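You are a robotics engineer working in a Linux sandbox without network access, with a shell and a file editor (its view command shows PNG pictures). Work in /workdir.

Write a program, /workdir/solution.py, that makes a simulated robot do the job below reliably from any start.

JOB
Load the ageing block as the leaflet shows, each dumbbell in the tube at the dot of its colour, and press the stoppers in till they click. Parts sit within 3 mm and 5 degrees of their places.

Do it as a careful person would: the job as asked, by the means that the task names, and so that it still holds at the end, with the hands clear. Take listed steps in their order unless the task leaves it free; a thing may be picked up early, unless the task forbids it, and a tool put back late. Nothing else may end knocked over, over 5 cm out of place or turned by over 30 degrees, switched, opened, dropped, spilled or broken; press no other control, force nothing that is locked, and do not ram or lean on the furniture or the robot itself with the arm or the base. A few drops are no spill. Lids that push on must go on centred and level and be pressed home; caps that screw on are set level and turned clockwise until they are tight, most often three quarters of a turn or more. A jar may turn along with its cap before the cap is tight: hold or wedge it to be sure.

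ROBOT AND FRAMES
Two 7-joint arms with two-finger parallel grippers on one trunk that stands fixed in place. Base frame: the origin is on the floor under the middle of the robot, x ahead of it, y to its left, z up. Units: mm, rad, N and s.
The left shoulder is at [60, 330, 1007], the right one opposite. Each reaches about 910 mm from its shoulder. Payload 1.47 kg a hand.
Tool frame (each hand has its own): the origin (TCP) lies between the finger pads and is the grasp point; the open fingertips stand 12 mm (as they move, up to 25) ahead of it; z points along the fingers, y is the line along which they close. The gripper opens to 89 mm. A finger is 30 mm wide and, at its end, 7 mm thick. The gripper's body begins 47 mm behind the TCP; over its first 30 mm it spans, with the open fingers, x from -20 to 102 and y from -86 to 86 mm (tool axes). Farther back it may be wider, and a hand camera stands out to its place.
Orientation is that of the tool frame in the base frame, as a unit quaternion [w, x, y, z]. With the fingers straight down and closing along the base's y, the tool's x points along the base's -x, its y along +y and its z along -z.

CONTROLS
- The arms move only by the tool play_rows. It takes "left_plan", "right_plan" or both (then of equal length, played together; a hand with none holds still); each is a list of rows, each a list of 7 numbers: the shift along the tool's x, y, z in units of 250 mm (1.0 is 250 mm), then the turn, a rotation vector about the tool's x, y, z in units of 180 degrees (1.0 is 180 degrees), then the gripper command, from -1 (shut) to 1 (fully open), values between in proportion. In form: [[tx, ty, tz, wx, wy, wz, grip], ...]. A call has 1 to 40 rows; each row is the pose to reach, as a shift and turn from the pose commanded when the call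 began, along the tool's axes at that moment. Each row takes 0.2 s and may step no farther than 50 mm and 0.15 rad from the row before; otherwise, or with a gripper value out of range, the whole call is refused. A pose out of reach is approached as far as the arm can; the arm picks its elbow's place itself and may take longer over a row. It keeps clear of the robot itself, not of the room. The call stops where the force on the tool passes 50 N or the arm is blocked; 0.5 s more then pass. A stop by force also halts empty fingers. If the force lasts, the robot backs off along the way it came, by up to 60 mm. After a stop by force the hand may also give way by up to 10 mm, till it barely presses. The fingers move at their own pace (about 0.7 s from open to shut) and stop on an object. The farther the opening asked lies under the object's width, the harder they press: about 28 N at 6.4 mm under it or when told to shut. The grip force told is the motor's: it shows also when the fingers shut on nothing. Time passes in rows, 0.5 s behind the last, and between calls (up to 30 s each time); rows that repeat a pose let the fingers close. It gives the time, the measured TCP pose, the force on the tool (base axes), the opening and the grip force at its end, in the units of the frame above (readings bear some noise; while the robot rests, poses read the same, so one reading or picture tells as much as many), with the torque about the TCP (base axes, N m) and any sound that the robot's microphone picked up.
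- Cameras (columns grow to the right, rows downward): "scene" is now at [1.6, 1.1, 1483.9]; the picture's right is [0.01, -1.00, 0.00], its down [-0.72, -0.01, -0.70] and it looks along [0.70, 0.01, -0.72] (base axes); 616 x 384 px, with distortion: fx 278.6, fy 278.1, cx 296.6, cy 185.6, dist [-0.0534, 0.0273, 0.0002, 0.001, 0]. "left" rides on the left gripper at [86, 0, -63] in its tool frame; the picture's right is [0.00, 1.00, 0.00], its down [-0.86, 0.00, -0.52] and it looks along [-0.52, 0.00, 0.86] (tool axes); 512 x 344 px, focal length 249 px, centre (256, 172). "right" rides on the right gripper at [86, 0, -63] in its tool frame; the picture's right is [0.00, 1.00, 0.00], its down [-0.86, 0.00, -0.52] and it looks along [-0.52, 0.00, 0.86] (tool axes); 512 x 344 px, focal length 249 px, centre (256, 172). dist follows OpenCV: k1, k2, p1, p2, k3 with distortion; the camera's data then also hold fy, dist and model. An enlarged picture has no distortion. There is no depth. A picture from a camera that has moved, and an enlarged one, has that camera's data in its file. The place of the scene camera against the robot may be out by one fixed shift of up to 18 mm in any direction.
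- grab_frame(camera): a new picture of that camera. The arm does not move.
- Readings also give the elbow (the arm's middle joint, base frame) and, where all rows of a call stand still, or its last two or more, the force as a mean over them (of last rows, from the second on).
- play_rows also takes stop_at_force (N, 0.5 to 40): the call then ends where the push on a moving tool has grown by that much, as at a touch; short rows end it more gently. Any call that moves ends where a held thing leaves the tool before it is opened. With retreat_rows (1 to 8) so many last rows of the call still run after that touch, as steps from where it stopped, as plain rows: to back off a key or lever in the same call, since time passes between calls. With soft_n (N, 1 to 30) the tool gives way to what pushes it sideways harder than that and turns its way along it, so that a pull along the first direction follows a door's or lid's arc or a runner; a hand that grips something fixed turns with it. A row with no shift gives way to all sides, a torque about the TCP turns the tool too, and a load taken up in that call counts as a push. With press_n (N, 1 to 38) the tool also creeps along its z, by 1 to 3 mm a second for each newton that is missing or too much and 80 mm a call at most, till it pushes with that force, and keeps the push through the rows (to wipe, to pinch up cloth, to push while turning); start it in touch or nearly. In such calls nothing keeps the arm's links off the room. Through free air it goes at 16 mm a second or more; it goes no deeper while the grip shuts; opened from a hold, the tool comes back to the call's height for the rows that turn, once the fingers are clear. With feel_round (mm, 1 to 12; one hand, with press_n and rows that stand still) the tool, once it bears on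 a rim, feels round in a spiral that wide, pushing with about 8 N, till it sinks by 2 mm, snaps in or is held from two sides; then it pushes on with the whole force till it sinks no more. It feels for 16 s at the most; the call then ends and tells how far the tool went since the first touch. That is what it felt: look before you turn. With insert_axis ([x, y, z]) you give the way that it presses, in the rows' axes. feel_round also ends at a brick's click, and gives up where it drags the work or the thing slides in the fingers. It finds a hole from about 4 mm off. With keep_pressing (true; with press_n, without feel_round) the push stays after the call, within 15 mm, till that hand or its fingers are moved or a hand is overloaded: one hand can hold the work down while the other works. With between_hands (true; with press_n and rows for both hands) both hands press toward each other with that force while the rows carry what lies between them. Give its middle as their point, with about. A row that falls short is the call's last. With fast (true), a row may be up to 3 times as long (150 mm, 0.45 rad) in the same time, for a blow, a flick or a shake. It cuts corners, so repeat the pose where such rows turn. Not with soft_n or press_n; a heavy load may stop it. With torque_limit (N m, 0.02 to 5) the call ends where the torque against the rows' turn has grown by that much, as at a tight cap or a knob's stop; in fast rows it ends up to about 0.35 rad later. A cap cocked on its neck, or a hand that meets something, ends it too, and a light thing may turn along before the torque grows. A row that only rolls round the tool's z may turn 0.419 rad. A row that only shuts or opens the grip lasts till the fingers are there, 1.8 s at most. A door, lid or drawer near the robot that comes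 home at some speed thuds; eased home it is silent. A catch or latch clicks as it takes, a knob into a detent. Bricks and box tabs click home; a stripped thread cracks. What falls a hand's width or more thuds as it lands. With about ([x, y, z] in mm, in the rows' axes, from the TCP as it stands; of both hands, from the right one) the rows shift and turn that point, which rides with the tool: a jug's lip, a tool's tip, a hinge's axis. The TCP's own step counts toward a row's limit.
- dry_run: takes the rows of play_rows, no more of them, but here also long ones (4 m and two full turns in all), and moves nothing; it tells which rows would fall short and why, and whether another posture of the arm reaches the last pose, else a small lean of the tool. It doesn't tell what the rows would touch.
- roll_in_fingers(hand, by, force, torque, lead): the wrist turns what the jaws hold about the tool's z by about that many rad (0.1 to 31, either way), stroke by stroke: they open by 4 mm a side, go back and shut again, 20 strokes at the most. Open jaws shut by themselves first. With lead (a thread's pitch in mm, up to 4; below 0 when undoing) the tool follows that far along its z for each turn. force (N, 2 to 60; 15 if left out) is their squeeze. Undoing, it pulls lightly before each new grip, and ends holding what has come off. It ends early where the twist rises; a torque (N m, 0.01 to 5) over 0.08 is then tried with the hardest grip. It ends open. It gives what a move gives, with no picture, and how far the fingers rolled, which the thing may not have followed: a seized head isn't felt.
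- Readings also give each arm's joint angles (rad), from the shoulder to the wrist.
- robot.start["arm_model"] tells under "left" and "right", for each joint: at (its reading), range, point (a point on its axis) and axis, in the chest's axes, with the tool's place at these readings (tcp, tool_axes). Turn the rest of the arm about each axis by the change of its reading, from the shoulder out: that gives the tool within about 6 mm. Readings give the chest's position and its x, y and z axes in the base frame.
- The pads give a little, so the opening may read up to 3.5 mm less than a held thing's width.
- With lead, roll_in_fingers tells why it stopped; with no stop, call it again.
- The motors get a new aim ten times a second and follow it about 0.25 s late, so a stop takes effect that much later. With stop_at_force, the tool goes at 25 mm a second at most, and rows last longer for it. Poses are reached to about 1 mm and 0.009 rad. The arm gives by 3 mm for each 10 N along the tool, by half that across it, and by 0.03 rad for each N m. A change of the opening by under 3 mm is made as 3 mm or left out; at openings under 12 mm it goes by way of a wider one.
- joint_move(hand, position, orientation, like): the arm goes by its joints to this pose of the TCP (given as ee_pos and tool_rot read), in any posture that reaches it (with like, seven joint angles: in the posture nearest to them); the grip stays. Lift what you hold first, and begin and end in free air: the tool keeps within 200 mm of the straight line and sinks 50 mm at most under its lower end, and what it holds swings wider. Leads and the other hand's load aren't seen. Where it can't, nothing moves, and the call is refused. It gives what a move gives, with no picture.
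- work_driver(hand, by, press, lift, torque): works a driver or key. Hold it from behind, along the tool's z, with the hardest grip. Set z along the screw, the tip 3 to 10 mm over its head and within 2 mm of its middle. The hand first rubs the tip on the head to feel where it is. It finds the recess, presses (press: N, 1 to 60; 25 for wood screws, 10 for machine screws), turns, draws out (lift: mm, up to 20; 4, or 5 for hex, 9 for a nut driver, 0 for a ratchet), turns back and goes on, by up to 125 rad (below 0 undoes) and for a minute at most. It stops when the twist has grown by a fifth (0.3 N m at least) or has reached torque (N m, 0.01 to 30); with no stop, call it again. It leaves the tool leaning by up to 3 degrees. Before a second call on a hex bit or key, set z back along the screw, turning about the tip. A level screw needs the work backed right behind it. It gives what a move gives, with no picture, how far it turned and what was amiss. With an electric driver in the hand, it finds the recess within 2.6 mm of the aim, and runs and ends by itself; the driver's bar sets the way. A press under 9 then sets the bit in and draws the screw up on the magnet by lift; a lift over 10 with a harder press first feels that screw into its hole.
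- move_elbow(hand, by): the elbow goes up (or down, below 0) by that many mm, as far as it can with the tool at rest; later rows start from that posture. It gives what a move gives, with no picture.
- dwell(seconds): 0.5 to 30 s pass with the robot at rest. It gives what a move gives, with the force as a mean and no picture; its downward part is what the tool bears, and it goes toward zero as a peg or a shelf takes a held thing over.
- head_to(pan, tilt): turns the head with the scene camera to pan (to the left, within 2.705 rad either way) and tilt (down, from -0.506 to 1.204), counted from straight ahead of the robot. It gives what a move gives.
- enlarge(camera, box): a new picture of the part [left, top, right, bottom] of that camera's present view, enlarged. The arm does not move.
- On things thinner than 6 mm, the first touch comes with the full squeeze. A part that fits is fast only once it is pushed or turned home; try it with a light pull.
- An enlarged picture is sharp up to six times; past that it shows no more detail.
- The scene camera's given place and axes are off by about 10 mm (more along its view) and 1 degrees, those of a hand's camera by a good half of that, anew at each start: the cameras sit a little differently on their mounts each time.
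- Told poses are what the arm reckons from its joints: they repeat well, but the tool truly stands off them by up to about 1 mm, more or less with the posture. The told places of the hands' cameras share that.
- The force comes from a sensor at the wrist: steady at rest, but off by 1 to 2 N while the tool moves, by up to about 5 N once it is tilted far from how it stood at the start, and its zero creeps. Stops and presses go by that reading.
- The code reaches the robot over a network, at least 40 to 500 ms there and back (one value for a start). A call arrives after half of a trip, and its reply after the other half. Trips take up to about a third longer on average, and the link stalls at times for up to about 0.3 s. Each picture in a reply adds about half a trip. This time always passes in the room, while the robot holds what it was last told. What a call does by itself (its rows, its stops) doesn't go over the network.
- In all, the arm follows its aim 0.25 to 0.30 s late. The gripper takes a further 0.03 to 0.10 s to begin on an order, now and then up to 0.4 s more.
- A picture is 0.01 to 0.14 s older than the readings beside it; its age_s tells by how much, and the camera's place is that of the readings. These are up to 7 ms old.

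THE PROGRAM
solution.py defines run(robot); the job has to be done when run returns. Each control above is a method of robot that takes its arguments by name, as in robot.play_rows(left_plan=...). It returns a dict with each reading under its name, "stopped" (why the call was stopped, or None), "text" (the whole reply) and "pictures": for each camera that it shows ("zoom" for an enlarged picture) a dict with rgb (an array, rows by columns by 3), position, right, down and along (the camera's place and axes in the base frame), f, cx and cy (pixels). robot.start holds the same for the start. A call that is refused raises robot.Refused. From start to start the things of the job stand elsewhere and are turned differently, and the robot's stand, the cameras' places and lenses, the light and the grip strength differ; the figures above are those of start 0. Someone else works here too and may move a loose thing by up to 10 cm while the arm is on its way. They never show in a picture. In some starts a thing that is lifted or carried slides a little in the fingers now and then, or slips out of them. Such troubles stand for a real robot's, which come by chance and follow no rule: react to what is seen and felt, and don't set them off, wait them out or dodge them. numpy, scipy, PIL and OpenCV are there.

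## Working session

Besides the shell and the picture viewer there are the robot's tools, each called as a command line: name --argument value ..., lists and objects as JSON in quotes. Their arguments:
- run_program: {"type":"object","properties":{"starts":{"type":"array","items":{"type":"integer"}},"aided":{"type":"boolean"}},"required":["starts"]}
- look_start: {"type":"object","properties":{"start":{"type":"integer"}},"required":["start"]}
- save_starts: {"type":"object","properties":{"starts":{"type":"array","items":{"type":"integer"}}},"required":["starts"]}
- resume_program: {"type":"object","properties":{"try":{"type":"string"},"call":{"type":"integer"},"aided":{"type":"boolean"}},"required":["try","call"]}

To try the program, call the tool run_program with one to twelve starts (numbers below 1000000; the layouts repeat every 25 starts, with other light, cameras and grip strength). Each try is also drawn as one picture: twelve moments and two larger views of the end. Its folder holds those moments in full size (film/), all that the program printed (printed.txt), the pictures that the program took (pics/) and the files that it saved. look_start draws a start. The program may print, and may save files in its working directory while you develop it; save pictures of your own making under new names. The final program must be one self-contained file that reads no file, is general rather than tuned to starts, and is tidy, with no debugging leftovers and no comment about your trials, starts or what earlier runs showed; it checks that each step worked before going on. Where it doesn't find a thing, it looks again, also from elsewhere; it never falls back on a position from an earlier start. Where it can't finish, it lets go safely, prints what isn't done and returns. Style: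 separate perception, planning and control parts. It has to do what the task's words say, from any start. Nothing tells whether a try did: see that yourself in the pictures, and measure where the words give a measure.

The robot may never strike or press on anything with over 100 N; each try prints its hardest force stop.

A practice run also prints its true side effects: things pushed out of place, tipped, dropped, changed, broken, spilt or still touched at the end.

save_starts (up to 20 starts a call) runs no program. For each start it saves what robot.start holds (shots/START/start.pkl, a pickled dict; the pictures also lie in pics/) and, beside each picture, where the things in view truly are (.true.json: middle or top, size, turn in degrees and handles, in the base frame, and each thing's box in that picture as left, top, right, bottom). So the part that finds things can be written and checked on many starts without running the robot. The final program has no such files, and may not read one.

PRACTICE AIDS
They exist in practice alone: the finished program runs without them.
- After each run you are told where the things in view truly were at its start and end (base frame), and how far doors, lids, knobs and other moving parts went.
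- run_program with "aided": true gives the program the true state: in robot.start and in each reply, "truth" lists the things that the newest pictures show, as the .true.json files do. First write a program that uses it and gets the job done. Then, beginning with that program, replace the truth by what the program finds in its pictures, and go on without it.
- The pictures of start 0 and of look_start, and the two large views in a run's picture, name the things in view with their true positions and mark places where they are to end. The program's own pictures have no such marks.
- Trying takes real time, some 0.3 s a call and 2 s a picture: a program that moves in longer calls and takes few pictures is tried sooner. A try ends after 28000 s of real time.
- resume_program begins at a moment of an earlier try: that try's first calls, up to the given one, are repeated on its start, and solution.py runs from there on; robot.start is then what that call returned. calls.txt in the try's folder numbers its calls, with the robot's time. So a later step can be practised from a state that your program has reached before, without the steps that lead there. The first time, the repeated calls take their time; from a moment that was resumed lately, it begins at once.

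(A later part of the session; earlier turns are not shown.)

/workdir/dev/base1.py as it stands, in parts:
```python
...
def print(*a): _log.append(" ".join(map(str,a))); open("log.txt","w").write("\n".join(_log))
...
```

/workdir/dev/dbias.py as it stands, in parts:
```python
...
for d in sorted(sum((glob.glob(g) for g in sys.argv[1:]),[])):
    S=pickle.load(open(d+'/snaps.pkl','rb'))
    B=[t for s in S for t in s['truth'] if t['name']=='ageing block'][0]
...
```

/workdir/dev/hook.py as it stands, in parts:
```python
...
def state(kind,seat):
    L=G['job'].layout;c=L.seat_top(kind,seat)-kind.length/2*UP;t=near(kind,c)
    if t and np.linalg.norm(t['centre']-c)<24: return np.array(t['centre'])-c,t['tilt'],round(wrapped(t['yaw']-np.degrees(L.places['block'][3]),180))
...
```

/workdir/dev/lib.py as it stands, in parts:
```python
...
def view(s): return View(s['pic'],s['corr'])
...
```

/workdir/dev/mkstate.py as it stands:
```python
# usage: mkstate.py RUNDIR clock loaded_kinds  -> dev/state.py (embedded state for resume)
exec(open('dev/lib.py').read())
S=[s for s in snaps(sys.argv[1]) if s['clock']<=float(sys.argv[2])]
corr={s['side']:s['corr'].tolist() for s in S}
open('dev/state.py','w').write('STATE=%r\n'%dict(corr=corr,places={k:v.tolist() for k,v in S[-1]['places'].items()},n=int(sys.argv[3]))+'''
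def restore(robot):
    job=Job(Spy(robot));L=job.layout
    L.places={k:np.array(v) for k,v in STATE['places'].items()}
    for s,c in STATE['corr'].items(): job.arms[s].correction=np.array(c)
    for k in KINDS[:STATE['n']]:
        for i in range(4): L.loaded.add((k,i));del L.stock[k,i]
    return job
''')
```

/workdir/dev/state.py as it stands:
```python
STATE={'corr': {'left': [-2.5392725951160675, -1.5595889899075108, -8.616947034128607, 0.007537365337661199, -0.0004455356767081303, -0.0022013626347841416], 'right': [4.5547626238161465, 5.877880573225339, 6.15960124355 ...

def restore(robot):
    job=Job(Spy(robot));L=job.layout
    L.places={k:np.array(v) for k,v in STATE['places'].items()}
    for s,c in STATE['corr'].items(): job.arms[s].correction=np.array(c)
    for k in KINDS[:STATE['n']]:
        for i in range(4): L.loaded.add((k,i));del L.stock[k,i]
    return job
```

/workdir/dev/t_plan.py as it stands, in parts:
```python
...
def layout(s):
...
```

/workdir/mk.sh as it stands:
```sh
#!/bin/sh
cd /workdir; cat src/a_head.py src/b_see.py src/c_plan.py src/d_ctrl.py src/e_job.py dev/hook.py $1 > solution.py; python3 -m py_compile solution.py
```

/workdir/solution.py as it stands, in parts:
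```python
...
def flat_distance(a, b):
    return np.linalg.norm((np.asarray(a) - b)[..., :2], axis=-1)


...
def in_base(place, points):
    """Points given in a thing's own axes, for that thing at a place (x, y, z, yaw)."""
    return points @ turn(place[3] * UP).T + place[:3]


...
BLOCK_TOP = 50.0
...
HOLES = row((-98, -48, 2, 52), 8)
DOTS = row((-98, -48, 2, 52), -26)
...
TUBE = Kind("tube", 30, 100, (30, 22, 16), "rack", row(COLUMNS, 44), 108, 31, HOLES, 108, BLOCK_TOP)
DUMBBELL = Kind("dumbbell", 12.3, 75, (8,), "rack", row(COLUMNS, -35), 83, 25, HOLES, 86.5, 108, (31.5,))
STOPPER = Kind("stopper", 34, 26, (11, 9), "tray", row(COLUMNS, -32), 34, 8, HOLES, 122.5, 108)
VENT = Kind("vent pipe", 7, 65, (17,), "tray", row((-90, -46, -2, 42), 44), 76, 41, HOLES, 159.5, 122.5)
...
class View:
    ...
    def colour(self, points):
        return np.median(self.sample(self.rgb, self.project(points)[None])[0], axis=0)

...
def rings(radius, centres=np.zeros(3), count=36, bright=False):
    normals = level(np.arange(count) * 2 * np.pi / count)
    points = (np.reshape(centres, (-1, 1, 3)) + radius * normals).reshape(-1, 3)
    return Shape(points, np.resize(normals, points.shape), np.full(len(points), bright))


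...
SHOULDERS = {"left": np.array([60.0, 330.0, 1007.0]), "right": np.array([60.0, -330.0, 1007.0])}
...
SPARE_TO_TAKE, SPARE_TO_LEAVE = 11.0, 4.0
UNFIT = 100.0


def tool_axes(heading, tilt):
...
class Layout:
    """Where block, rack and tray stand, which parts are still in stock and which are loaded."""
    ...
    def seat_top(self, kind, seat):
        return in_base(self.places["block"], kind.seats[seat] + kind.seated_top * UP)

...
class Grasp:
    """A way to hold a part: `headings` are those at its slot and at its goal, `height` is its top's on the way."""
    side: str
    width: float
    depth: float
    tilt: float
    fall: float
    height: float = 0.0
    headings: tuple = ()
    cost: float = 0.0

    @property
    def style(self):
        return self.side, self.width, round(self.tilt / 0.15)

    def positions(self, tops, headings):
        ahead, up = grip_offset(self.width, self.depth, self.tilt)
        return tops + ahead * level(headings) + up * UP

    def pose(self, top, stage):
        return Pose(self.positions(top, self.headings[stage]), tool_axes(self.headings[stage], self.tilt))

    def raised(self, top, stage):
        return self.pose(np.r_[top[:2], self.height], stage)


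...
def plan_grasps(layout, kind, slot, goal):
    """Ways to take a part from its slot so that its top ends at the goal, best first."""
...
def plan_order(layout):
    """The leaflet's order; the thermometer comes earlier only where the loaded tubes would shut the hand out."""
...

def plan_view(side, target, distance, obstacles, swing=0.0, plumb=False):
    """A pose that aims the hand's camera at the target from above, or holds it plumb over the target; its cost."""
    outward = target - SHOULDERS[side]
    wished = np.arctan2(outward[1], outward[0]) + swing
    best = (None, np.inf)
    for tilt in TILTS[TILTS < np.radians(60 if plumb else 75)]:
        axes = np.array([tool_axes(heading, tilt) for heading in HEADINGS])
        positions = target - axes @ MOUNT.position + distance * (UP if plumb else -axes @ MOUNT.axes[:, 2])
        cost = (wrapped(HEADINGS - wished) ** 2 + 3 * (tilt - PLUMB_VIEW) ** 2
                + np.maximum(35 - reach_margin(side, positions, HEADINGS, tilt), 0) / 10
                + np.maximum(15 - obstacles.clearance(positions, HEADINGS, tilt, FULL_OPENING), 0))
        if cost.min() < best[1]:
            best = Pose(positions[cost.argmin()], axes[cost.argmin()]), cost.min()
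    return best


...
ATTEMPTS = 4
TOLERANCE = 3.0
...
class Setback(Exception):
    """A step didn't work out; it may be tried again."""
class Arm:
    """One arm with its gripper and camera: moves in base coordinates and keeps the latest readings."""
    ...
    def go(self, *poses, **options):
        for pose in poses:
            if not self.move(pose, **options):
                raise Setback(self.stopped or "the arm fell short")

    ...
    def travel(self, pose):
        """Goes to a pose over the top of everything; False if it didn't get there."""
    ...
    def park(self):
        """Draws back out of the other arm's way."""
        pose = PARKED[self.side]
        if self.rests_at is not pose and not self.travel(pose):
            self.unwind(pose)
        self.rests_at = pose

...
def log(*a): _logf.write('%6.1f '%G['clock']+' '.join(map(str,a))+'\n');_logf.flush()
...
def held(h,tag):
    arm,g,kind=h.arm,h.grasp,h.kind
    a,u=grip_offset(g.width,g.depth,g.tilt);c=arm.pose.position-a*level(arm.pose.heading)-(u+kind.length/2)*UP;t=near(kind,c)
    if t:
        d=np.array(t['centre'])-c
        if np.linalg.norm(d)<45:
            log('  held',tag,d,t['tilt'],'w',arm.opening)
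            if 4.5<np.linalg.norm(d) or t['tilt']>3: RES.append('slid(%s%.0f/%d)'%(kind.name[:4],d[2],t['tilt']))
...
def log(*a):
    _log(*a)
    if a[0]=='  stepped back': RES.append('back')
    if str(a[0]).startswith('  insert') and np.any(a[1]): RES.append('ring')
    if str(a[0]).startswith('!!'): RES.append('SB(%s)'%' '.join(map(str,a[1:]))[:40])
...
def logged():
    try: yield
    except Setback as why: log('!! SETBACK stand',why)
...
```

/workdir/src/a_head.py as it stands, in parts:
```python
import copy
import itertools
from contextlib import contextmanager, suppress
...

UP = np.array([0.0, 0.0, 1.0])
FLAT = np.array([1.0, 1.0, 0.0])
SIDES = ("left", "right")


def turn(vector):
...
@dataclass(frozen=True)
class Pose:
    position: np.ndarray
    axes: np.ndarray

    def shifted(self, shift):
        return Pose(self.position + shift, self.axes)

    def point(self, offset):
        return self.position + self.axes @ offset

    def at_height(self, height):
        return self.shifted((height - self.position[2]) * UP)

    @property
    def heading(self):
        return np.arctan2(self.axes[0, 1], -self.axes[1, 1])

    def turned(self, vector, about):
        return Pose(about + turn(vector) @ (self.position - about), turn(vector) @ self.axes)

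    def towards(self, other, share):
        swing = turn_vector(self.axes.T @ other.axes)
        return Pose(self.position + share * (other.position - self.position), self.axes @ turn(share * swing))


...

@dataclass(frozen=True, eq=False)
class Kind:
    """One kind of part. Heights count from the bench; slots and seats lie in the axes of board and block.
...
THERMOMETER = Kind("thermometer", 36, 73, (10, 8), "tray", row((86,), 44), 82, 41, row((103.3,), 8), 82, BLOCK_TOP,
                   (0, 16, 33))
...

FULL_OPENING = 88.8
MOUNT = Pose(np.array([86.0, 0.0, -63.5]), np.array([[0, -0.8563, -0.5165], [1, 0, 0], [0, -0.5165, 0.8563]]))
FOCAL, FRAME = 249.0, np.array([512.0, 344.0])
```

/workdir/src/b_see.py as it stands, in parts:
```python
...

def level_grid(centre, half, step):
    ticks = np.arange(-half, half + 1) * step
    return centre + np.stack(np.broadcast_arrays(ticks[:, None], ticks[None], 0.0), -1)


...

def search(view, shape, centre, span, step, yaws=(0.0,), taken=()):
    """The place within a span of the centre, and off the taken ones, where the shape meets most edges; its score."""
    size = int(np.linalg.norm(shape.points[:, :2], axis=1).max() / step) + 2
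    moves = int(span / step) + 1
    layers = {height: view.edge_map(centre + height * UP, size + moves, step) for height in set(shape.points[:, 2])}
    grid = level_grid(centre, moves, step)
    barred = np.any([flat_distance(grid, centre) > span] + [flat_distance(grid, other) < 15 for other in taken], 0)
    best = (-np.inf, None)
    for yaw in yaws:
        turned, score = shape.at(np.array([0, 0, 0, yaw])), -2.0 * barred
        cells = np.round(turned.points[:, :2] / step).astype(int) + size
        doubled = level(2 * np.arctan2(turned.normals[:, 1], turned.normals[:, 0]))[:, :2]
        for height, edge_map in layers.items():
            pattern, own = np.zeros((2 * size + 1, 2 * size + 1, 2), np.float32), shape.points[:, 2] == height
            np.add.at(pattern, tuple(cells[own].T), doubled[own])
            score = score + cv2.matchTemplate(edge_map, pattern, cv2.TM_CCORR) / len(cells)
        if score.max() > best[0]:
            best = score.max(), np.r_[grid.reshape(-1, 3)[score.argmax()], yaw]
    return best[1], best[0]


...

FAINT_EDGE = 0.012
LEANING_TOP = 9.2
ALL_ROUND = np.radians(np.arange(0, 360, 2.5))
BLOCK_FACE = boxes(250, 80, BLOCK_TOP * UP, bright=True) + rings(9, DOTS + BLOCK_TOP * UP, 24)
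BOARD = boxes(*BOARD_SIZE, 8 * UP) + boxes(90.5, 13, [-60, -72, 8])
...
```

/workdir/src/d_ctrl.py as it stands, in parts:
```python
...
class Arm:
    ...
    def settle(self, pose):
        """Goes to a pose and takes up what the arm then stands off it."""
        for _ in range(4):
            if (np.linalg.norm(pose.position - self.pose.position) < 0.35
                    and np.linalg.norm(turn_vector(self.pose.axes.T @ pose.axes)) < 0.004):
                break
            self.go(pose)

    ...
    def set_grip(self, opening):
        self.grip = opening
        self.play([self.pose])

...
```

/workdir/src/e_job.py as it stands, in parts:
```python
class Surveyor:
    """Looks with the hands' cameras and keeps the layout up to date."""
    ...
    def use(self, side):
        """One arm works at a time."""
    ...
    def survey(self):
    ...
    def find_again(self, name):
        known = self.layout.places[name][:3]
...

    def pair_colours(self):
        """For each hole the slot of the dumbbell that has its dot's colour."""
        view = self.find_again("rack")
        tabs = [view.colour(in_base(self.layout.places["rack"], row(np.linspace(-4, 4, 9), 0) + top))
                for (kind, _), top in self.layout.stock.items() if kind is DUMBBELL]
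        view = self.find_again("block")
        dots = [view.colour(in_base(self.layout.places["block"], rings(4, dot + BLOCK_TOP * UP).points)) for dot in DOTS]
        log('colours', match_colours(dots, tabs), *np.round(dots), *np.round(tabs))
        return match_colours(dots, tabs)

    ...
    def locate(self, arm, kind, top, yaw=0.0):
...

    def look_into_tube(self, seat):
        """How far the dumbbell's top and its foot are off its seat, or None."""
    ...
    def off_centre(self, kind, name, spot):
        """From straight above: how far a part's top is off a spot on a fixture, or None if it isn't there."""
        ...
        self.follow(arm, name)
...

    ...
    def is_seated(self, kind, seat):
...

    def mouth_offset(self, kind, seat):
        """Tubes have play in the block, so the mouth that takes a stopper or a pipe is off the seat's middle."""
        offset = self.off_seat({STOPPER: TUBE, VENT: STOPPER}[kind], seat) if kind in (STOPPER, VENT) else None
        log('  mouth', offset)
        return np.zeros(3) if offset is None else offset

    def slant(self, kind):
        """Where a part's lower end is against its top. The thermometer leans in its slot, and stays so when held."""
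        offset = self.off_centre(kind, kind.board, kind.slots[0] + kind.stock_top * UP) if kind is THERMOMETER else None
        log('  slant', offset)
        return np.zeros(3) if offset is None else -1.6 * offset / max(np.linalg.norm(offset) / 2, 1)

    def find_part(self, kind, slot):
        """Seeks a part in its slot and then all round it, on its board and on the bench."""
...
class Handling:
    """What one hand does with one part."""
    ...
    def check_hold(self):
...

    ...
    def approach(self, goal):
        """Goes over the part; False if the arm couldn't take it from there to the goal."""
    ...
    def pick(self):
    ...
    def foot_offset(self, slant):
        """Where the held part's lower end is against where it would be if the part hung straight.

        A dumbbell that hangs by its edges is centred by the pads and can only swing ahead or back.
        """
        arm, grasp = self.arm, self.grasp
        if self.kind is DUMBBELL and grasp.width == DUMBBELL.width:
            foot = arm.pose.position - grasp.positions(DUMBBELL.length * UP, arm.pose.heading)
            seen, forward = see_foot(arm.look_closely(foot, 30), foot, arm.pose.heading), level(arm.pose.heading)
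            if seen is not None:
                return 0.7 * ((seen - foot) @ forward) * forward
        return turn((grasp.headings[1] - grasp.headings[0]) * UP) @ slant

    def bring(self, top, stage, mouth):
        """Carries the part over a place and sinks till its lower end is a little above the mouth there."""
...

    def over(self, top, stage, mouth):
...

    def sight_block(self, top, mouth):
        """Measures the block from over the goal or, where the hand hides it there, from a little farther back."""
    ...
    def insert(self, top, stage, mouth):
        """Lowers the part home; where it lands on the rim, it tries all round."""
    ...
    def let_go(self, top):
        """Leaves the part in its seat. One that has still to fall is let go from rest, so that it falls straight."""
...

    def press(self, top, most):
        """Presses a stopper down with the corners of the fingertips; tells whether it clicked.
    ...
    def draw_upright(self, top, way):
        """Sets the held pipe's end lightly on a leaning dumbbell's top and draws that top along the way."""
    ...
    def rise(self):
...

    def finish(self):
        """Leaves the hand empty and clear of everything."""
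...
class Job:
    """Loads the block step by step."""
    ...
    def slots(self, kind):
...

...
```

```bash
cd /workdir; for d in runs/036*; do echo == $d; grep -n STOPPED $d/log.txt | cut -c1-200; sed -n '/thermometer 0 [lr]/,$p' $d/log.txt | cut -c1-170; done; python3 dev/dtrack.py "runs/036*"; grep -E "foot|dumbbell [0-9] |cal |looked" runs/036_start150/log.txt | cut -c1-150
```

```text
== runs/036_start150
1525.3 thermometer 0 right t86 h30>85 c38 w36 z1084 f16
1535.4   track tray [-0.33  4.08  0.    0.  ] 0.13/0.16 0.13
1539.1   locate thermometer [ 1.72 -0.68  0.  ] 1.08 0.67
1563.0   track block [47.86 45.73  0.   -0.03] 0.06/0.14 0.27
1567.1   stepped back
1567.1   track block [ 0.4  -0.09  0.    0.01] 0.24/0.24 0.24
1568.9   stepped back
1568.9   track block [-0.64  0.35  0.    0.  ] 0.50/0.50 0.58
1577.8   held insert [-0.61 -1.93 -0.65] 1 w 35.5
1587.4    sink 22.2 > 22.1 [-0.96 -0.04 22.12]
1587.4   insert [0. 0. 0.] 22.1 [-4.3  0.9  1.8]
1597.4    sink 24.2 > 21.2 [-1.06  1.16 21.22]
1603.4    sink 21.2 > 1.4 [-1.96  1.26  1.42]
1603.4   insert [1. 0. 0.] 1.4 [-6.8  0.9  3.2]
1610.9   locate thermometer [-0.18  1.79  0.  ] 0.93 0.68
1613.3   placed thermometer 0 (array([-0.57, -1.2 , -0.44]), 2, -13)
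== runs/036_start152
1662.0 thermometer 0 left t74 h-35>-85 c9 w36 z1085 f0
1678.7   track tray [ 2.35 -3.41  0.   -0.07] 0.10/0.13 0.09
1683.8   locate thermometer [-1.51 -1.66  0.  ] 1.13 1.00
1712.7   track block [ 0.23 -0.02  0.    0.  ] 0.30/0.30 0.42
1717.5   stepped back
1717.5   track block [-0.11 -0.53  0.    0.  ] 0.29/0.29 0.40
1719.7   stepped back
1719.7   track block [ 0.54  0.11  0.   -0.  ] 0.44/0.44 0.61
1727.7   held insert [ 1.43  0.68 -2.43] 3 w 35.7
1746.2   insert [0. 0. 0.] 0.7 [-2.4 -3.5  1.6]
1749.0   locate thermometer [-3.05 -1.48  0.  ] 1.10 0.87
1751.8   placed thermometer 0 (array([-2.71, -0.87, -0.6 ]), 3, 12)
036_start150 est-true [-0.02  0.21]
   0 lt31E held(0.6,0.4) dumb(-0.3,-0.7) stop(-0.4,0.3)
   1 lt31E held(-0.2,0.5) dumb(1.2,-4.4)/7 su(0.9,-0.4) dumb(0.9,-0.4)
   2 lt31E held(0.0,-0.3)/2 dumb(-0.6,-5.4)/6 su(0.1,-1.3)
   3 lt62E held(0.3,-1.1) dumb(1.2,-0.0)/2 dumb(0.3,-1.1)/1 su(0.3,-1.1) stop(1.3,-1.0)
036_start152 est-true [ 0.73 -0.35]
   0 lt31E held(1.5,0.3)/1 dumb(-1.3,3.9)/7 su(-0.3,-1.0) ther(0.1,-0.1)
   1 lt31E held(2.0,1.4)/1 dumb(-0.2,-0.9)
   2 lt31E held(0.3,0.2) dumb(1.2,-0.3)
   3 lt31E held(0.4,0.3)/1 dumb(1.3,-0.1)
 125.8 cal left 9 [ 2.99  2.2  -3.08] [-2.78 -2.78  0.8 ] [660.31 139.56 828.82   6.2 ] 0.11
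 165.9 cal right 9 [ 4.34  3.35 11.37] [ 1.55 -1.65  0.54] [660.49 140.31 831.05   6.2 ] 0.10
 451.6 dumbbell 1 left t62 h-5>-95 c14 w12.3 z1033 f31.5
 480.7   foot [0.17 0.5  0.  ] 34 0.99 0.89
 516.7   looked 3 (array([0.71, 1.07, 0.  ]), array([0.71, 1.07, 0.  ])) TRUE (array([ 1.25, -0.21,  1.06]), 2, 0)
 516.7   placed dumbbell 3 (array([ 1.25, -0.21,  1.06]), 2, 0)
 521.7   looked 3 (array([0.53, 1.05, 0.  ]), array([0.53, 1.05, 0.  ])) TRUE (array([ 1.13, -0.36,  1.06]), 2, 0)
 521.7 dumbbell 3 left t31 h-5>-95 c10 w12.3 z1033 f31.5
 553.3   foot [0.37 1.13 0.  ] 39 1.12 1.00
 592.2   looked 2 (array([-0.99, -9.15,  0.  ]), array([-0.28, -1.03,  0.  ])) TRUE (array([-1.11, -5.32,  0.06]), 6, 1)
 592.2   placed dumbbell 2 (array([-1.11, -5.32,  0.06]), 6, 1)
 597.2   looked 2 (array([-0.93, -9.15,  0.  ]), array([-0.22, -1.05,  0.  ])) TRUE (array([-0.91, -5.45,  0.06]), 6, 1)
 688.5   looked 2 (array([-0.36, -0.83,  0.  ]), array([-0.36, -0.83,  0.  ])) TRUE (array([-0.06, -1.48,  0.06]), 0, 1)
 688.5 dumbbell 0 left t31 h-5>-95 c11 w12.3 z1033 f31.5
 718.2   foot [0.37 1.13 0.  ] 38 1.00 1.00
 757.0   looked 1 (array([ 0.34, -8.59,  0.  ]), array([ 1.08, -0.2 ,  0.  ])) TRUE (array([ 0.9 , -4.64,  0.06]), 7, 0)
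 757.0   placed dumbbell 1 (array([ 0.9 , -4.64,  0.06]), 7, 0)
 761.8   looked 1 (array([ 0.3, -8.6,  0. ]), array([ 1.04, -0.16,  0.  ])) TRUE (array([ 0.8 , -4.42,  0.06]), 7, 0)
 852.6   looked 1 (array([1.03, 0.16, 0.  ]), array([1.03, 0.16, 0.  ])) TRUE (array([ 0.77, -0.77,  1.06]), 0, 1)
 852.6 dumbbell 2 left t31 h-5>-95 c10 w12.3 z1033 f31.5
 880.8   foot [0.75 1.09 0.  ] 38 1.08 1.00
 919.9   looked 0 (array([0.12, 0.22, 0.  ]), array([0.12, 0.22, 0.  ])) TRUE (array([-0.29, -0.74,  0.06]), 0, 0)
 919.9   placed dumbbell 0 (array([-0.29, -0.74,  0.06]), 0, 0)
 924.8   looked 0 (array([0.08, 0.16, 0.  ]), array([0.08, 0.16, 0.  ])) TRUE (array([-0.4 , -0.9 ,  0.06]), 0, 0)
 930.8   looked 3 (array([ 0.34, -0.34,  0.  ]), array([ 0.34, -0.34,  0.  ])) TRUE (array([ 0.  , -1.  ,  0.06]), 0, 0)
1023.4   looked 2 (array([-0.37, -0.84,  0.  ]), array([-0.37, -0.84,  0.  ])) TRUE (array([-0.01, -1.64,  0.06]), 0, 1)
1112.5   looked 1 (array([0.85, 0.11, 0.  ]), array([0.85, 0.11, 0.  ])) TRUE (array([ 0.87, -0.89,  0.06]), 0, 1)
1199.1   looked 0 (array([0.23, 0.19, 0.  ]), array([0.23, 0.19, 0.  ])) TRUE (array([-0.23, -1.04,  0.06]), 0, 0)
```

```bash
cd /workdir && grep -h colours runs/034*/log.txt | cut -c8-200 | tr -d '.' ; ls runs/034_start100/pics | head -8; ls runs/034_start100/pics | wc -l; cat runs/034_start100/pics/$(ls runs/034_start100/pics | grep json | sed -n 30p) | head -c 600
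```

```text
colours [2, 0, 3, 1] [251 182 193] [131 187 233] [252 221 101] [125 181 142] [142 192 235] [113 171 131] [254 198 208] [255 231 112]
colours [2, 0, 3, 1] [238 158 164] [120 159 194] [230 180  73] [ 93 137  97] [112 145 173] [ 90 128  95] [218 150 154] [214 170  80]
colours [2, 0, 3, 1] [208 139 148] [101 144 181] [214 172  73] [108 147 115] [123 166 204] [ 98 144 109] [242 170 180] [237 196 100]
colours [2, 0, 3, 1] [212 147 149] [111 148 177] [206 166  65] [ 83 126  87] [128 169 199] [100 145 105] [236 165 169] [228 187  80]
colours [2, 0, 3, 1] [237 176 186] [123 176 218] [234 206  93] [117 168 132] [154 201 239] [124 180 137] [255 200 208] [255 230 111]
colours [2, 0, 3, 1] [195 154 171] [ 94 153 202] [194 181  76] [ 85 145 115] [131 200 250] [102 174 138] [252 204 228] [247 234 116]
colours [2, 0, 3, 1] [238 174 183] [118 171 213] [225 191  78] [ 90 147 108] [116 165 206] [ 99 151 117] [235 173 184] [231 201  98]
colours [2, 0, 3, 1] [245 185 201] [121 179 231] [231 202  85] [ 97 158 122] [125 179 227] [102 156 124] [240 184 201] [236 211 107]
colours [2, 0, 3, 1] [240 187 201] [127 175 221] [225 192  85] [ 93 148 113] [117 165 207] [ 93 143 112] [231 170 184] [218 190 100]
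colours [2, 0, 3, 1] [201 140 146] [ 97 138 171] [195 159  63] [ 83 124  90] [117 159 194] [ 96 141 106] [226 163 170] [223 188  91]
colours [2, 0, 3, 1] [230 166 170] [117 164 200] [224 189  75] [100 150 109] [146 196 232] [114 169 127] [253 194 199] [252 220 108]
colours [2, 0, 3, 1] [229 158 155] [116 155 179] [216 172  65] [ 85 129  87] [106 137 158] [ 88 121  87] [202 142 141] [199 163  77]
000_left.json
000_left.png
000_right.json
000_right.png
000_scene.json
000_scene.png
010_left.json
010_left.png
312
{"position": [668.5, 374.9, 1160.0], "right": [0.0827, -0.9966, -0.0055], "down": [-0.9966, -0.0827, 0.0027], "along": [-0.0032, 0.0052, -1.0], "f": 248.7, "cx": 256.0, "cy": 172.0, "age_s": 0.029}
```

```bash
cd /workdir && python3 - <<'E'
def sub(f,a,b):
    s=open(f).read();assert s.count(a)==1,(f,a,s.count(a));open(f,'w').write(s.replace(a,b))
A,B,C,D,E=('src/%s.py'%n for n in ('a_head','b_see','c_plan','d_ctrl','e_job'))
sub(A,'import copy\n','''"""Loads the ageing block in the leaflet's order: tubes, dumbbells by colour, stoppers, vent pipes, thermometer.

Perception fits the outlines of the block, the boards and the parts to the pictures of the hand cameras.
Planning picks, for each part, the arm and the way of holding it that reach both its slot and its seat.
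Control carries that out, checks each step by sight, feel or sound, and tries again after a setback.
Lengths are in mm, angles in rad and forces in N; places are in the base frame unless said otherwise.
"""

import copy
''')
sub(A,'''UP = np.array([0.0, 0.0, 1.0])
FLAT = np.array([1.0, 1.0, 0.0])
SIDES = ("left", "right")
''','''# ------------------------------------------------------------------ geometry

UP = np.array([0.0, 0.0, 1.0])
FLAT = np.array([1.0, 1.0, 0.0])
''')
sub(A,'''@dataclass(frozen=True, eq=False)
class Kind:''','''# ------------------------------------------------------- the kit and the hand

@dataclass(frozen=True, eq=False)
class Kind:''')
sub(A,'FULL_OPENING = 88.8\n','SIDES = ("left", "right")\nFULL_OPENING = 88.8\n')
sub(A,'''class Pose:
''','''class Pose:
    """A position, and a rotation whose columns are the x, y and z axes."""
''')
sub(A,'''    def heading(self):
''','''    def heading(self):
        """The way that a hand faces whose fingers close along a level line."""
''')
# constants and outlines of the perception part go before the functions that use them
s=open(B).read();a=s.index('\n\nFAINT_EDGE = 0.012');tail=s[a:].strip('\n');s=s[:a]
consts,shapes=tail.split('BLOCK_FACE = ',1)
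s=s.replace('def level_grid(',consts+'\n\ndef level_grid(')
s=s.replace('def search(','BLOCK_FACE = '+shapes+'\n\n\ndef search(')
open(B,'w').write(s.rstrip('\n')+'\n')
sub(E,'''        """Tubes have play in the block, so the mouth that takes a stopper or a pipe is off the seat's middle."""''','''        """Tubes have play in the block, so the mouth that takes a stopper or a pipe is off the seat's middle."""''')
sub(E,'''        """Where a part's lower end is against its top. The thermometer leans in its slot, and stays so when held."""
        offset = self.off_centre(kind, kind.board, kind.slots[0] + kind.stock_top * UP) if kind is THERMOMETER else None
''','''        """Where a part's lower end is against its top. The thermometer leans in its slot, and stays so when held."""
        if kind is not THERMOMETER:
            return np.zeros(3)
        offset = self.off_centre(kind, kind.board, kind.slots[0] + kind.stock_top * UP)
''')
E
cat > final.sh <<'E'
#!/bin/sh
# the final file: the sources without the development logging
cd /workdir; cat src/a_head.py src/b_see.py src/c_plan.py src/d_ctrl.py src/e_job.py | grep -v -E '^ *(log|self\.dbg)\(' | sed 's/with logged():/with suppress(Setback):/' > solution.py; python3 -m py_compile solution.py
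E
chmod +x final.sh; ./final.sh; awk 'length>120 {print FNR": "length}' solution.py; python3 -m pyflakes solution.py 2>&1 | head; wc -l solution.py; grep -n "as why" solution.py; sed -n '/^class Handling/,$p' solution.py | sed -n '150,340p'
```

```text
889: 121
python3.13: No module named pyflakes
1288 solution.py
1240:            except Setback as why:
1256:        except Setback as why:
1286:    except (Setback, robot.Refused) as why:
            raise Setback("the pipe didn't get into the tube")
        zero = arm.rest_force()
        for _ in range(12):
            arm.play([arm.pose.shifted(-0.8 * UP)] * 3)
            if arm.force[2] - zero[2] > 2.2:
                break
        arm.play([arm.pose.shifted(way * min(k / 14, 1)) for k in range(1, 18)])
        arm.go(arm.pose.shifted(5 * UP), step=0.7)
        arm.go(self.over(contact + way, 1, DUMBBELL.mouth), step=4)

    def put_back(self):
        """Returns the part to where it was taken from, as deep as it will go."""
        with suppress(Setback):
            self.arm.swing_to(self.grasp.raised(self.source, 0), step=30)
            self.visit_board()
        with suppress(Setback):
            self.bring(self.source, 0, self.kind.holder_top)
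        with suppress(Setback):
            self.insert(self.source, 0, self.kind.holder_top)
        self.release()

    def rise(self):
        height = self.grasp.raised(np.zeros(3), 0).position[2]
        if self.arm.pose.position[2] < height - 2:
            self.arm.move(self.arm.pose.at_height(height), step=20)

    def finish(self):
        """Leaves the hand empty and clear of everything."""
        if self.holds():
            self.rise()
            self.put_back()
        elif self.arm.grip < self.grasp.width:
            self.arm.set_grip(max(self.arm.opening, self.grasp.width) + SPARE_TO_LEAVE)
        self.rise()


class Job:
    """Loads the block step by step."""

    def __init__(self, robot):
        self.arms = {side: Arm(robot, side) for side in SIDES}
        self.layout = Layout()
        self.surveyor = Surveyor(self.arms, self.layout)
        self.dumbbell_slots, self.slot, self.tried, self.flaws = [], None, [], []

    @contextmanager
    def holding(self, kind, slots, goal):
        """Picks a part, in a new way if one has failed before; whatever happens then, the hand ends empty and clear."""
        options = [(grasp, slot) for slot in slots for grasp in plan_grasps(self.layout, kind, slot, goal)]
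        for _ in range(min(len(options), 20)):
            options.sort(key=lambda option: option[0].cost + 15 * self.tried.count(option[0].style))
            grasp, self.slot = options.pop(0)
            self.tried.append(grasp.style)
            hand = Handling(self.surveyor, grasp, kind, self.slot)
            try:
                if hand.approach(goal):
                    hand.pick()
                    yield hand
                    return
            finally:
                hand.finish()
        self.slot = None
        raise Setback("no way to reach it")

    def slots(self, kind):
        return [slot for other, slot in self.layout.stock if other is kind]

    def transfer(self, kind, seat):
        slots = [slot for slot in self.slots(kind) if kind is not DUMBBELL or slot == self.dumbbell_slots[seat]]
        aside, slant = self.surveyor.mouth_offset(kind, seat), self.surveyor.slant(kind)
        with self.holding(kind, slots, self.layout.seat_top(kind, seat)) as hand:
            hand.bring(self.layout.seat_top(kind, seat) + aside, 1, kind.mouth)
            hand.sight_block(self.layout.seat_top(kind, seat) + aside, kind.mouth)
            top = self.layout.seat_top(kind, seat) + aside
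            aim = top + hand.grasp.fall * UP - hand.foot_offset(slant)
            hand.insert(aim, 1, kind.mouth)
            hand.let_go(aim)
            if kind is STOPPER and not any(hand.press(top, most) for most in (30, 36, 40)):
                self.flaws.append(f"stopper {seat + 1} didn't click")
            if kind is not DUMBBELL:
                seen = self.surveyor.locate(hand.arm, kind, top)
                if seen is None or flat_distance(seen, top) > 4:
                    raise Setback("it isn't seen in its seat")
        if kind is DUMBBELL and not self.surveyor.is_seated(kind, seat):
            raise Setback("it isn't seen in its tube")

    def right_dumbbell(self, seat, top, foot):
        """Draws a leaning dumbbell's top over its foot with the end of a vent pipe, which then goes back."""
        lean = (top - foot) / np.linalg.norm(top - foot)
        way = (np.clip(foot @ lean, -6, 5) - top @ lean) * lean
        goal = self.layout.seat_top(DUMBBELL, seat) + VENT.length * UP
        with self.holding(VENT, self.slots(VENT), goal) as hand:
            hand.bring(goal + top, 1, DUMBBELL.mouth)
            hand.sight_block(goal + top, DUMBBELL.mouth)
            hand.draw_upright(self.layout.seat_top(DUMBBELL, seat) + top, way)

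    def stand_up(self, seat):
        """Looks down a tube and rights the dumbbell if it leans; tells whether it then stands in the middle.

        While it falls back the same way, it is drawn a little farther past its foot each time.
        """
        beyond, self.tried = np.zeros(3), []
        for attempts_left in range(2 * ATTEMPTS, -1, -1):
            with suppress(Setback):
                seen = self.surveyor.look_into_tube(seat)
                if seen is None:
                    return False
                top, foot = seen
                if flat_distance(top, foot) < 1:
                    return flat_distance(top, 0) < TOLERANCE
                lean = (top - foot) / np.linalg.norm(top - foot)
                if self.tried:
                    beyond = np.clip(beyond @ lean - 1.2, -2.4, 2.4) * lean
                if attempts_left:
                    self.right_dumbbell(seat, top, foot + beyond)
        return False

    def load(self, kind, seat):
        """Brings one part into its seat; after a setback it looks at how things stand and tries again."""
        self.tried = []
        for _ in range(ATTEMPTS):
            self.slot = None
            try:
                self.transfer(kind, seat)
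                seated = True
            except Setback as why:
                self.surveyor.find_again("block")
                seated = self.slot is not None and self.surveyor.is_seated(kind, seat)
            if seated:
                del self.layout.stock[kind, self.slot]
                self.layout.loaded.add((kind, seat))
                return
            if self.slot is not None and not self.surveyor.find_part(kind, self.slot):
                del self.layout.stock[kind, self.slot]

    def step(self, kind, seat):
        """One part of the leaflet's list. A dumbbell is checked once more before its tube is shut."""
        if kind is STOPPER and not self.stand_up(seat):
            self.flaws.append(f"dumbbell {seat + 1} isn't seen to stand in the middle of its tube")
        try:
            self.load(kind, seat)
        except Setback as why:
            self.flaws.append(f"{kind.name} {seat + 1}: {why}")
        if kind is DUMBBELL:
            self.stand_up(seat)

    def run(self):
        self.surveyor.survey()
        self.dumbbell_slots = self.surveyor.pair_colours()
        order = plan_order(self.layout)
        if order != KINDS:
            print("The thermometer goes in before its turn: later on the hand couldn't get at its hole.")
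        for kind in order:
            shoulder = SHOULDERS["left" if kind.board == "rack" else "right"]
            distances = [flat_distance(self.layout.seat_top(kind, seat), shoulder) for seat in range(len(kind.seats))]
            for seat in np.argsort(distances)[::-1].tolist():
                if kind in (TUBE, THERMOMETER) or (KINDS[KINDS.index(kind) - 1], seat) in self.layout.loaded:
                    self.step(kind, seat)

    def wind_up(self):
        for arm in self.arms.values():
            arm.park()
        self.flaws += [f"{kind.name} {seat + 1} isn't loaded" for kind in KINDS for seat in range(len(kind.seats))
                       if (kind, seat) not in self.layout.loaded]
        print("Not done: " + "; ".join(dict.fromkeys(self.flaws)) if self.flaws else "The block is loaded.")


def run(robot):
    job = Job(robot)
    try:
        job.run()
    except (Setback, robot.Refused) as why:
        job.flaws.append(str(why))
    job.wind_up()
```

```bash
cd /workdir && python3 - <<'E'
import re
def sub(f,a,b,n=1):
    s=open(f).read();assert s.count(a)==n,(f,a,s.count(a));open(f,'w').write(s.replace(a,b))
A,B,C,D,E=('src/%s.py'%n for n in ('a_head','b_see','c_plan','d_ctrl','e_job'))
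sub(C,'UNFIT = 100.0\n','UNFIT = 100.0\nTAKE, LEAVE = 0, 1\n')
sub(C,'''    """A way to hold a part: `headings` are those at its slot and at its goal, `height` is its top's on the way."""''',
'''    """A way to hold a part: `headings` are the hand's to TAKE and to LEAVE it, `height` is its top's on the way."""''')
s=open(E).read()
a=s.index('class Job:')
s=s[:a]+'''class Job:
    """Loads the block step by step."""

    def __init__(self, robot):
        self.arms = {side: Arm(robot, side) for side in SIDES}
        self.layout = Layout()
        self.surveyor = Surveyor(self.arms, self.layout)
        self.dumbbell_slots = []
        self.hand, self.tried = None, []
        self.standing, self.clicked = set(), set()

    def slots(self, kind):
        return [slot for other, slot in self.layout.stock if other is kind]

    @contextmanager
    def holding(self, kind, slots, goal):
        """Picks a part, in a new way if one has failed before; whatever happens then, the hand ends empty and clear."""
        options = [(grasp, slot) for slot in slots for grasp in plan_grasps(self.layout, kind, slot, goal)]
        for _ in range(min(len(options), 20)):
            options.sort(key=lambda option: option[0].cost + 15 * self.tried.count(option[0].style))
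            grasp, slot = options.pop(0)
            self.tried.append(grasp.style)
            log(kind.name, slot, f"{grasp.side} t{np.degrees(grasp.tilt):.0f} h{np.degrees(grasp.headings[0]):.0f}>{np.degrees(grasp.headings[1]):.0f} c{grasp.cost:.0f} w{grasp.width} z{grasp.height:.0f} f{grasp.fall}")
            self.hand = Handling(self.surveyor, grasp, kind, slot)
            try:
                if self.hand.approach(goal):
                    self.hand.pick()
                    yield self.hand
                    return
            finally:
                self.hand.finish()
        self.hand = None
        raise Setback("there is none within reach")

    def transfer(self, kind, seat):
        """One attempt at taking a part from its slot to its seat."""
        slots = [slot for slot in self.slots(kind) if kind is not DUMBBELL or slot == self.dumbbell_slots[seat]]
        aside, slant = self.surveyor.mouth_offset(kind, seat), self.surveyor.slant(kind)
        with self.holding(kind, slots, self.layout.seat_top(kind, seat)) as hand:
            hand.bring(self.layout.seat_top(kind, seat) + aside, 1, kind.mouth)
            hand.sight_block(self.layout.seat_top(kind, seat) + aside, kind.mouth)
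            top = self.layout.seat_top(kind, seat) + aside
            aim = top + hand.grasp.fall * UP - hand.foot_offset(slant)
            hand.insert(aim, 1, kind.mouth)
            hand.let_go(aim)
            if kind is STOPPER:
                self.press_home(seat, top)
            if kind is not DUMBBELL:
                seen = self.surveyor.locate(hand.arm, kind, top)
                if seen is None or flat_distance(seen, top) > 4:
                    raise Setback("the hand's camera doesn't show it in its seat")
        if kind is DUMBBELL and not self.surveyor.is_seated(kind, seat):
            raise Setback("it isn't seen in its tube")

    def load(self, kind, seat):
        """Brings one part into its seat; after a setback it looks at how things stand and tries again."""
        self.tried = []
        for _ in range(ATTEMPTS):
            self.hand = None
            try:
                self.transfer(kind, seat)
                break
            except Setback as why:
                log('!! SETBACK', kind.name, seat, why)
                print(f"Setback with {kind.name} {seat + 1}: {why}. Looking again.")
            self.surveyor.find_again("block")
            if self.hand and self.surveyor.is_seated(kind, seat):
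                break
            if self.hand and not self.surveyor.find_part(kind, self.hand.slot):
                del self.layout.stock[kind, self.hand.slot]
        else:
            raise Setback("all attempts failed")
        del self.layout.stock[kind, self.hand.slot]
        self.layout.loaded.add((kind, seat))

    def press_home(self, seat, top):
        if any(self.hand.press(top, most) for most in (30, 36, 40)):
            self.clicked.add(seat)

    def press_again(self, seat):
        """Goes back to a stopper that sits in its tube's mouth but hasn't been heard to click."""
        top = self.layout.seat_top(STOPPER, seat) + self.surveyor.mouth_offset(VENT, seat)
        arm = self.surveyor.use(self.hand.grasp.side)
        if arm.travel(self.hand.grasp.pose(top + 30 * UP, 1)):
            self.press_home(seat, top)
            self.hand.rise()

    def right_dumbbell(self, seat, top, foot):
        """Draws a leaning dumbbell's top over its foot with the end of a vent pipe, which then goes back."""
        lean = (top - foot) / np.linalg.norm(top - foot)
        way = (np.clip(foot @ lean, -6, 5) - top @ lean) * lean
        goal = self.layout.seat_top(DUMBBELL, seat) + VENT.length * UP
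        with self.holding(VENT, self.slots(VENT), goal) as hand:
            hand.bring(goal + top, 1, DUMBBELL.mouth)
            hand.sight_block(goal + top, DUMBBELL.mouth)
            hand.draw_upright(self.layout.seat_top(DUMBBELL, seat) + top, way)

    def stand_up(self, seat):
        """Looks down a tube and rights the dumbbell if it leans; tells whether it then stands in the middle.

        While it falls back the same way, it is drawn a little farther past its foot each time.
        """
        beyond, self.tried = np.zeros(3), []
        for attempts_left in range(2 * ATTEMPTS, -1, -1):
            with logged():
                seen = self.surveyor.look_into_tube(seat)
                if seen is None:
                    return False
                top, foot = seen
                if flat_distance(top, foot) < 1:
                    return flat_distance(top, 0) < TOLERANCE
                lean = (top - foot) / np.linalg.norm(top - foot)
                if self.tried:
                    beyond = np.clip(beyond @ lean - 1.2, -2.4, 2.4) * lean
                if attempts_left:
                    self.right_dumbbell(seat, top, foot + beyond)
        return False

    def step(self, kind, seat):
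        """One part of the leaflet's list. A dumbbell is checked once more before its tube is shut."""
        if kind is STOPPER and self.stand_up(seat):
            self.standing.add(seat)
        self.load(kind, seat)
        if kind is DUMBBELL:
            self.stand_up(seat)
        if kind is STOPPER and seat not in self.clicked:
            self.press_again(seat)

    def run(self):
        self.surveyor.survey()
        self.dumbbell_slots = self.surveyor.pair_colours()
        order = plan_order(self.layout)
        if order != KINDS:
            print("The thermometer goes in before its turn: later on the hand couldn't get at its hole.")
        for kind in order:
            for seat in plan_seats(self.layout, kind):
                try:
                    self.step(kind, seat)
                except Setback as why:
                    print(f"Giving up {kind.name} {seat + 1}: {why}.")

    def wind_up(self):
        """Takes the hands clear and tells what isn't done."""
        for arm in self.arms.values():
            arm.park()
        shut = [seat for seat in range(len(HOLES)) if (STOPPER, seat) in self.layout.loaded]
        flaws = [f"{kind.name} {seat + 1} isn't loaded"
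                 for kind in KINDS for seat in range(len(kind.seats)) if (kind, seat) not in self.layout.loaded]
        flaws += [f"dumbbell {seat + 1} wasn't seen upright and centred" for seat in shut if seat not in self.standing]
        flaws += [f"stopper {seat + 1} didn't click" for seat in shut if seat not in self.clicked]
        print(f"Not done: {'; '.join(flaws)}." if flaws else "The block is loaded.")


def run(robot):
    job = Job(robot)
    try:
        job.run()
    except (Setback, robot.Refused) as why:
        print(f"Can't go on: {why}.")
    job.wind_up()
'''
# name the stages
out=[]
for l in s.split('\n'):
    if not l.strip().startswith('log('):
        def fix(l):
            for name in ('pose','raised','bring','insert','over'):
                i=0
                while True:
                    m=re.compile(r'\.%s\('%name).search(l,i)
                    if not m: break
                    j=m.end();d=0;commas=[]
                    while j<len(l):
                        c=l[j]
                        if c in '([': d+=1
                        elif c in ')]':
                            if d==0: break
                            d-=1
                        elif c==',' and d==0: commas.append(j)
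                        j+=1
                    if commas:
                        e=(commas+[j])[1];arg=l[commas[0]+1:e].strip()
                        if arg in '01' and arg: l=l[:commas[0]+1]+' '+('TAKE','LEAVE')[int(arg)]+l[e:]
                    i=m.end()
            return l
        l=fix(l).replace('headings[1]','headings[LEAVE]').replace('headings[0]','headings[TAKE]')
    out.append(l)
open(E,'w').write('\n'.join(out))
sub(C,'''def plan_view(''','''def plan_seats(layout, kind):
    """The seats that are ready for a kind of part, the farthest first, so that the hand passes over few parts."""
    shoulder = SHOULDERS["left" if kind.board == "rack" else "right"]
    ready = [seat for seat in range(len(kind.seats))
             if kind in (TUBE, THERMOMETER) or (KINDS[KINDS.index(kind) - 1], seat) in layout.loaded]
    return sorted(ready, key=lambda seat: -flat_distance(layout.seat_top(kind, seat), shoulder))


def plan_view(''')
E
./final.sh; awk 'length>120 {print FNR": "$0}' solution.py; grep -n -E ", [01]\)|, [01], " src/e_job.py | grep -v "log("
```

```text
898:         dots = [view.colour(in_base(self.layout.places["block"], rings(4, dot + BLOCK_TOP * UP).points)) for dot in DOTS]
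1025:         arm.go(grasp.pose(np.r_[top[:2], self.layout.bench + kind.holder_top + kind.length + grasp.depth], TAKE), step=4)
37:        for name, usual in (("tray", -1), ("rack", 1)):
47:                                for z in (-20, 0, 20)), key=lambda found: found[1])
63:                place, share = refine(view, BLOCK_FACE, rough, free=(0, 1, 2, 3))
93:        return self.find(name, [known + shift for shift in ([0, 0, 0], [0, 100, 0], [0, -100, 0], [-70, 0, 0])])
98:        tabs = [view.colour(in_base(self.layout.places["rack"], row(np.linspace(-4, 4, 9), 0) + top))
112:        if np.linalg.norm((place - known) * [1, 1, 0, 100]) > 10:
156:        return np.zeros(3) if offset is None else -1.6 * offset / max(np.linalg.norm(offset) / 2, 1)
164:        for shift in ([0, 0, 0], [0, 80, 0], [0, -80, 0], [-70, 0, 0], [60, 0, 0]):
230:        arm.set_grip(grasp.width - 4 if kind is STOPPER else max(grasp.width - 7, 0))
305:        corner = np.array([-PAD_HALF_WIDTH, 0, finger_length(PRESS_OPENING)])
342:        arm.play([arm.pose.shifted(way * min(k / 14, 1)) for k in range(1, 18)])
485:                    return flat_distance(top, 0) < TOLERANCE
```

```bash
cd /workdir && python3 - <<'E'
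def sub(f,a,b,n=1):
    s=open(f).read();assert s.count(a)==n,(f,a,s.count(a));open(f,'w').write(s.replace(a,b))
E='src/e_job.py'
sub(E,'''        view = self.find_again("block")
        dots = [view.colour(in_base(self.layout.places["block"], rings(4, dot + BLOCK_TOP * UP).points)) for dot in DOTS]
''','''        view = self.find_again("block")
        dots = [view.colour(rings(4, dot).points) for dot in in_base(self.layout.places["block"], DOTS + BLOCK_TOP * UP)]
''')
sub(E,'''        dots = [view.colour(rings(4, dot).points) for dot in in_base(self.layout.places["block"], DOTS + BLOCK_TOP * UP)]
''','''        middles = in_base(self.layout.places["block"], DOTS + BLOCK_TOP * UP)
        dots = [view.colour(rings(4, middle).points) for middle in middles]
''')
sub(E,'''        arm.go(grasp.pose(np.r_[top[:2], self.layout.bench + kind.holder_top + kind.length + grasp.depth], TAKE), step=4)
''','''        arm.go(self.over(top, TAKE, kind.holder_top), step=4)
''')
E
./final.sh; awk 'length>120 {print FNR": "$0}' solution.py
grep -n -E " stopper [0-9] [lr]|placed dumb" runs/036_start152/log.txt | head -6 | cut -c1-80; grep -n -B3 -A3 -E "insert .*" runs/034_start108/log.txt | grep -A4 "held insert" | sed -n '40,52p' | cut -c1-150; python3 - <<'E'
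L=open('/workdir/runs/034_start108/log.txt').read().split('\n')
import re
t=[float(l.split()[0]) for l in L if 'looked' in l]; print(t)
print([l[:40] for l in L if re.search(r' stopper \d [lr]',l)])
E
```

```text
63: 581.9   placed dumbbell 3 (array([ 0.56,  0.82, -0.1 ]), 0, 0)
79: 662.9   placed dumbbell 2 (array([ 0.84,  0.63, -0.1 ]), 0, 0)
95: 752.8   placed dumbbell 1 (array([-0.96, -0.98, -0.1 ]), 0, 0)
111: 844.6   placed dumbbell 0 (array([-3.98,  2.61, -0.1 ]), 7, -1)
137: 978.4 stopper 0 right t28 h30>30 c0 w34 z987 f0
153:1088.0 stopper 1 right t28 h30>30 c0 w34 z1002 f0
91- 542.8   dumbbell [ 0.29  0.12 -0.41] [0.11 0.16 0.  ] 36.875 1.28 [0.11 0.16 0.  ]
92- 542.8   looked 2 (array([0.11, 0.16, 0.  ]), array([0.11, 0.16, 0.  ])) TRUE (array([-0.23, -0.06, -0.71]), 0, 0)
--
104: 573.3   held insert [ 0.6  -0.6  -0.98] 0 w 12.2
105: 597.1   insert [0. 0. 0.] -0.1 [ 0.2  0.  -0.1]
106- 610.1   track block [ 0.27 -0.17  0.    0.  ] 1.18/1.18 0.89
107- 610.1   dumbbell [-0.1   0.14 -0.04] [-0.75  1.35  0.  ] 37.4375 1.17 [-0.75  1.35  0.  ]
108- 610.1   looked 3 (array([-0.75,  1.35,  0.  ]), array([-0.75,  1.35,  0.  ])) TRUE (array([-0.96,  1.34,  0.29]), 0, 0)
--
124: 654.4   held insert [-0.53 -1.58 -1.75] 1 w 32.9
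125: 664.2   insert [0. 0. 0.] 1.5 [ 0.4 -0.1  2.7]
126- 689.5   press True [ 0.46 -0.32 20.86]
127- 699.4   locate stopper [ 0.31 -0.46  0.  ] 1.13 0.97
[411.8, 416.1, 480.6, 486.0, 542.8, 547.5, 610.1, 614.7, 619.3, 712.7, 806.8, 896.6]
[' 623.8 stopper 0 right t31 h30>40 c0 w34', ' 717.4 stopper 1 right t31 h25>30 c0 w34', ' 811.5 stopper 3 left t31 h-55>-25 c0 w3', ' 902.0 stopper 2 left t31 h-40>-30 c0 w3']
```

```bash
cd /workdir && awk '$2>=612 && $2<=621' runs/034_start108/calls.txt; python3 dev/mkstate.py runs/034_start108 615 2; cat > dev/x8.py <<'E'
# dev: lets go of a stopper at different moments, to exercise the recovery
PLAN=['over','sunk','high']
_ins=Handling.insert
def ins(s,top,stage,mouth):
    how=PLAN.pop(0) if PLAN and s.kind is STOPPER and stage==LEAVE else None
    if how is None: return _ins(s,top,stage,mouth)
    s.arm.settle(s.over(top+{'over':0,'sunk':-8,'high':15}[how]*UP+[1.5,0,0],stage,mouth+{'over':0,'sunk':-12,'high':15}[how]))
    g=s.arm.grip;s.arm.set_grip(42);s.arm.go(s.arm.pose.shifted(15*UP));s.arm.set_grip(g);log('let go',how,state(STOPPER,0));s.check_hold()
Handling.insert=ins
def run(robot):
    job=restore(robot)
    try:
        for seat in (0,1,3): job.step(STOPPER,seat);log('DONE',seat,state(STOPPER,seat),state(DUMBBELL,seat),job.clicked)
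    except Exception as e: log(traceback.format_exc());print('EXC',repr(e)[:80])
    pickle.dump(G['snaps'],open('snaps.pkl','wb'));print(*RES,job.clicked,'t=%.0f'%G['clock'])
E
./mk.sh "dev/state.py dev/x8.py"
```

```text
412 612.5 s play_rows
413 613.5 s play_rows
414 614.7 s play_rows
415 614.8 s grab_frame
416 615.0 s enlarge
417 616.2 s play_rows
418 617.0 s play_rows
419 618.1 s play_rows
420 619.3 s play_rows
421 619.4 s grab_frame
422 619.6 s enlarge
423 620.9 s play_rows
```

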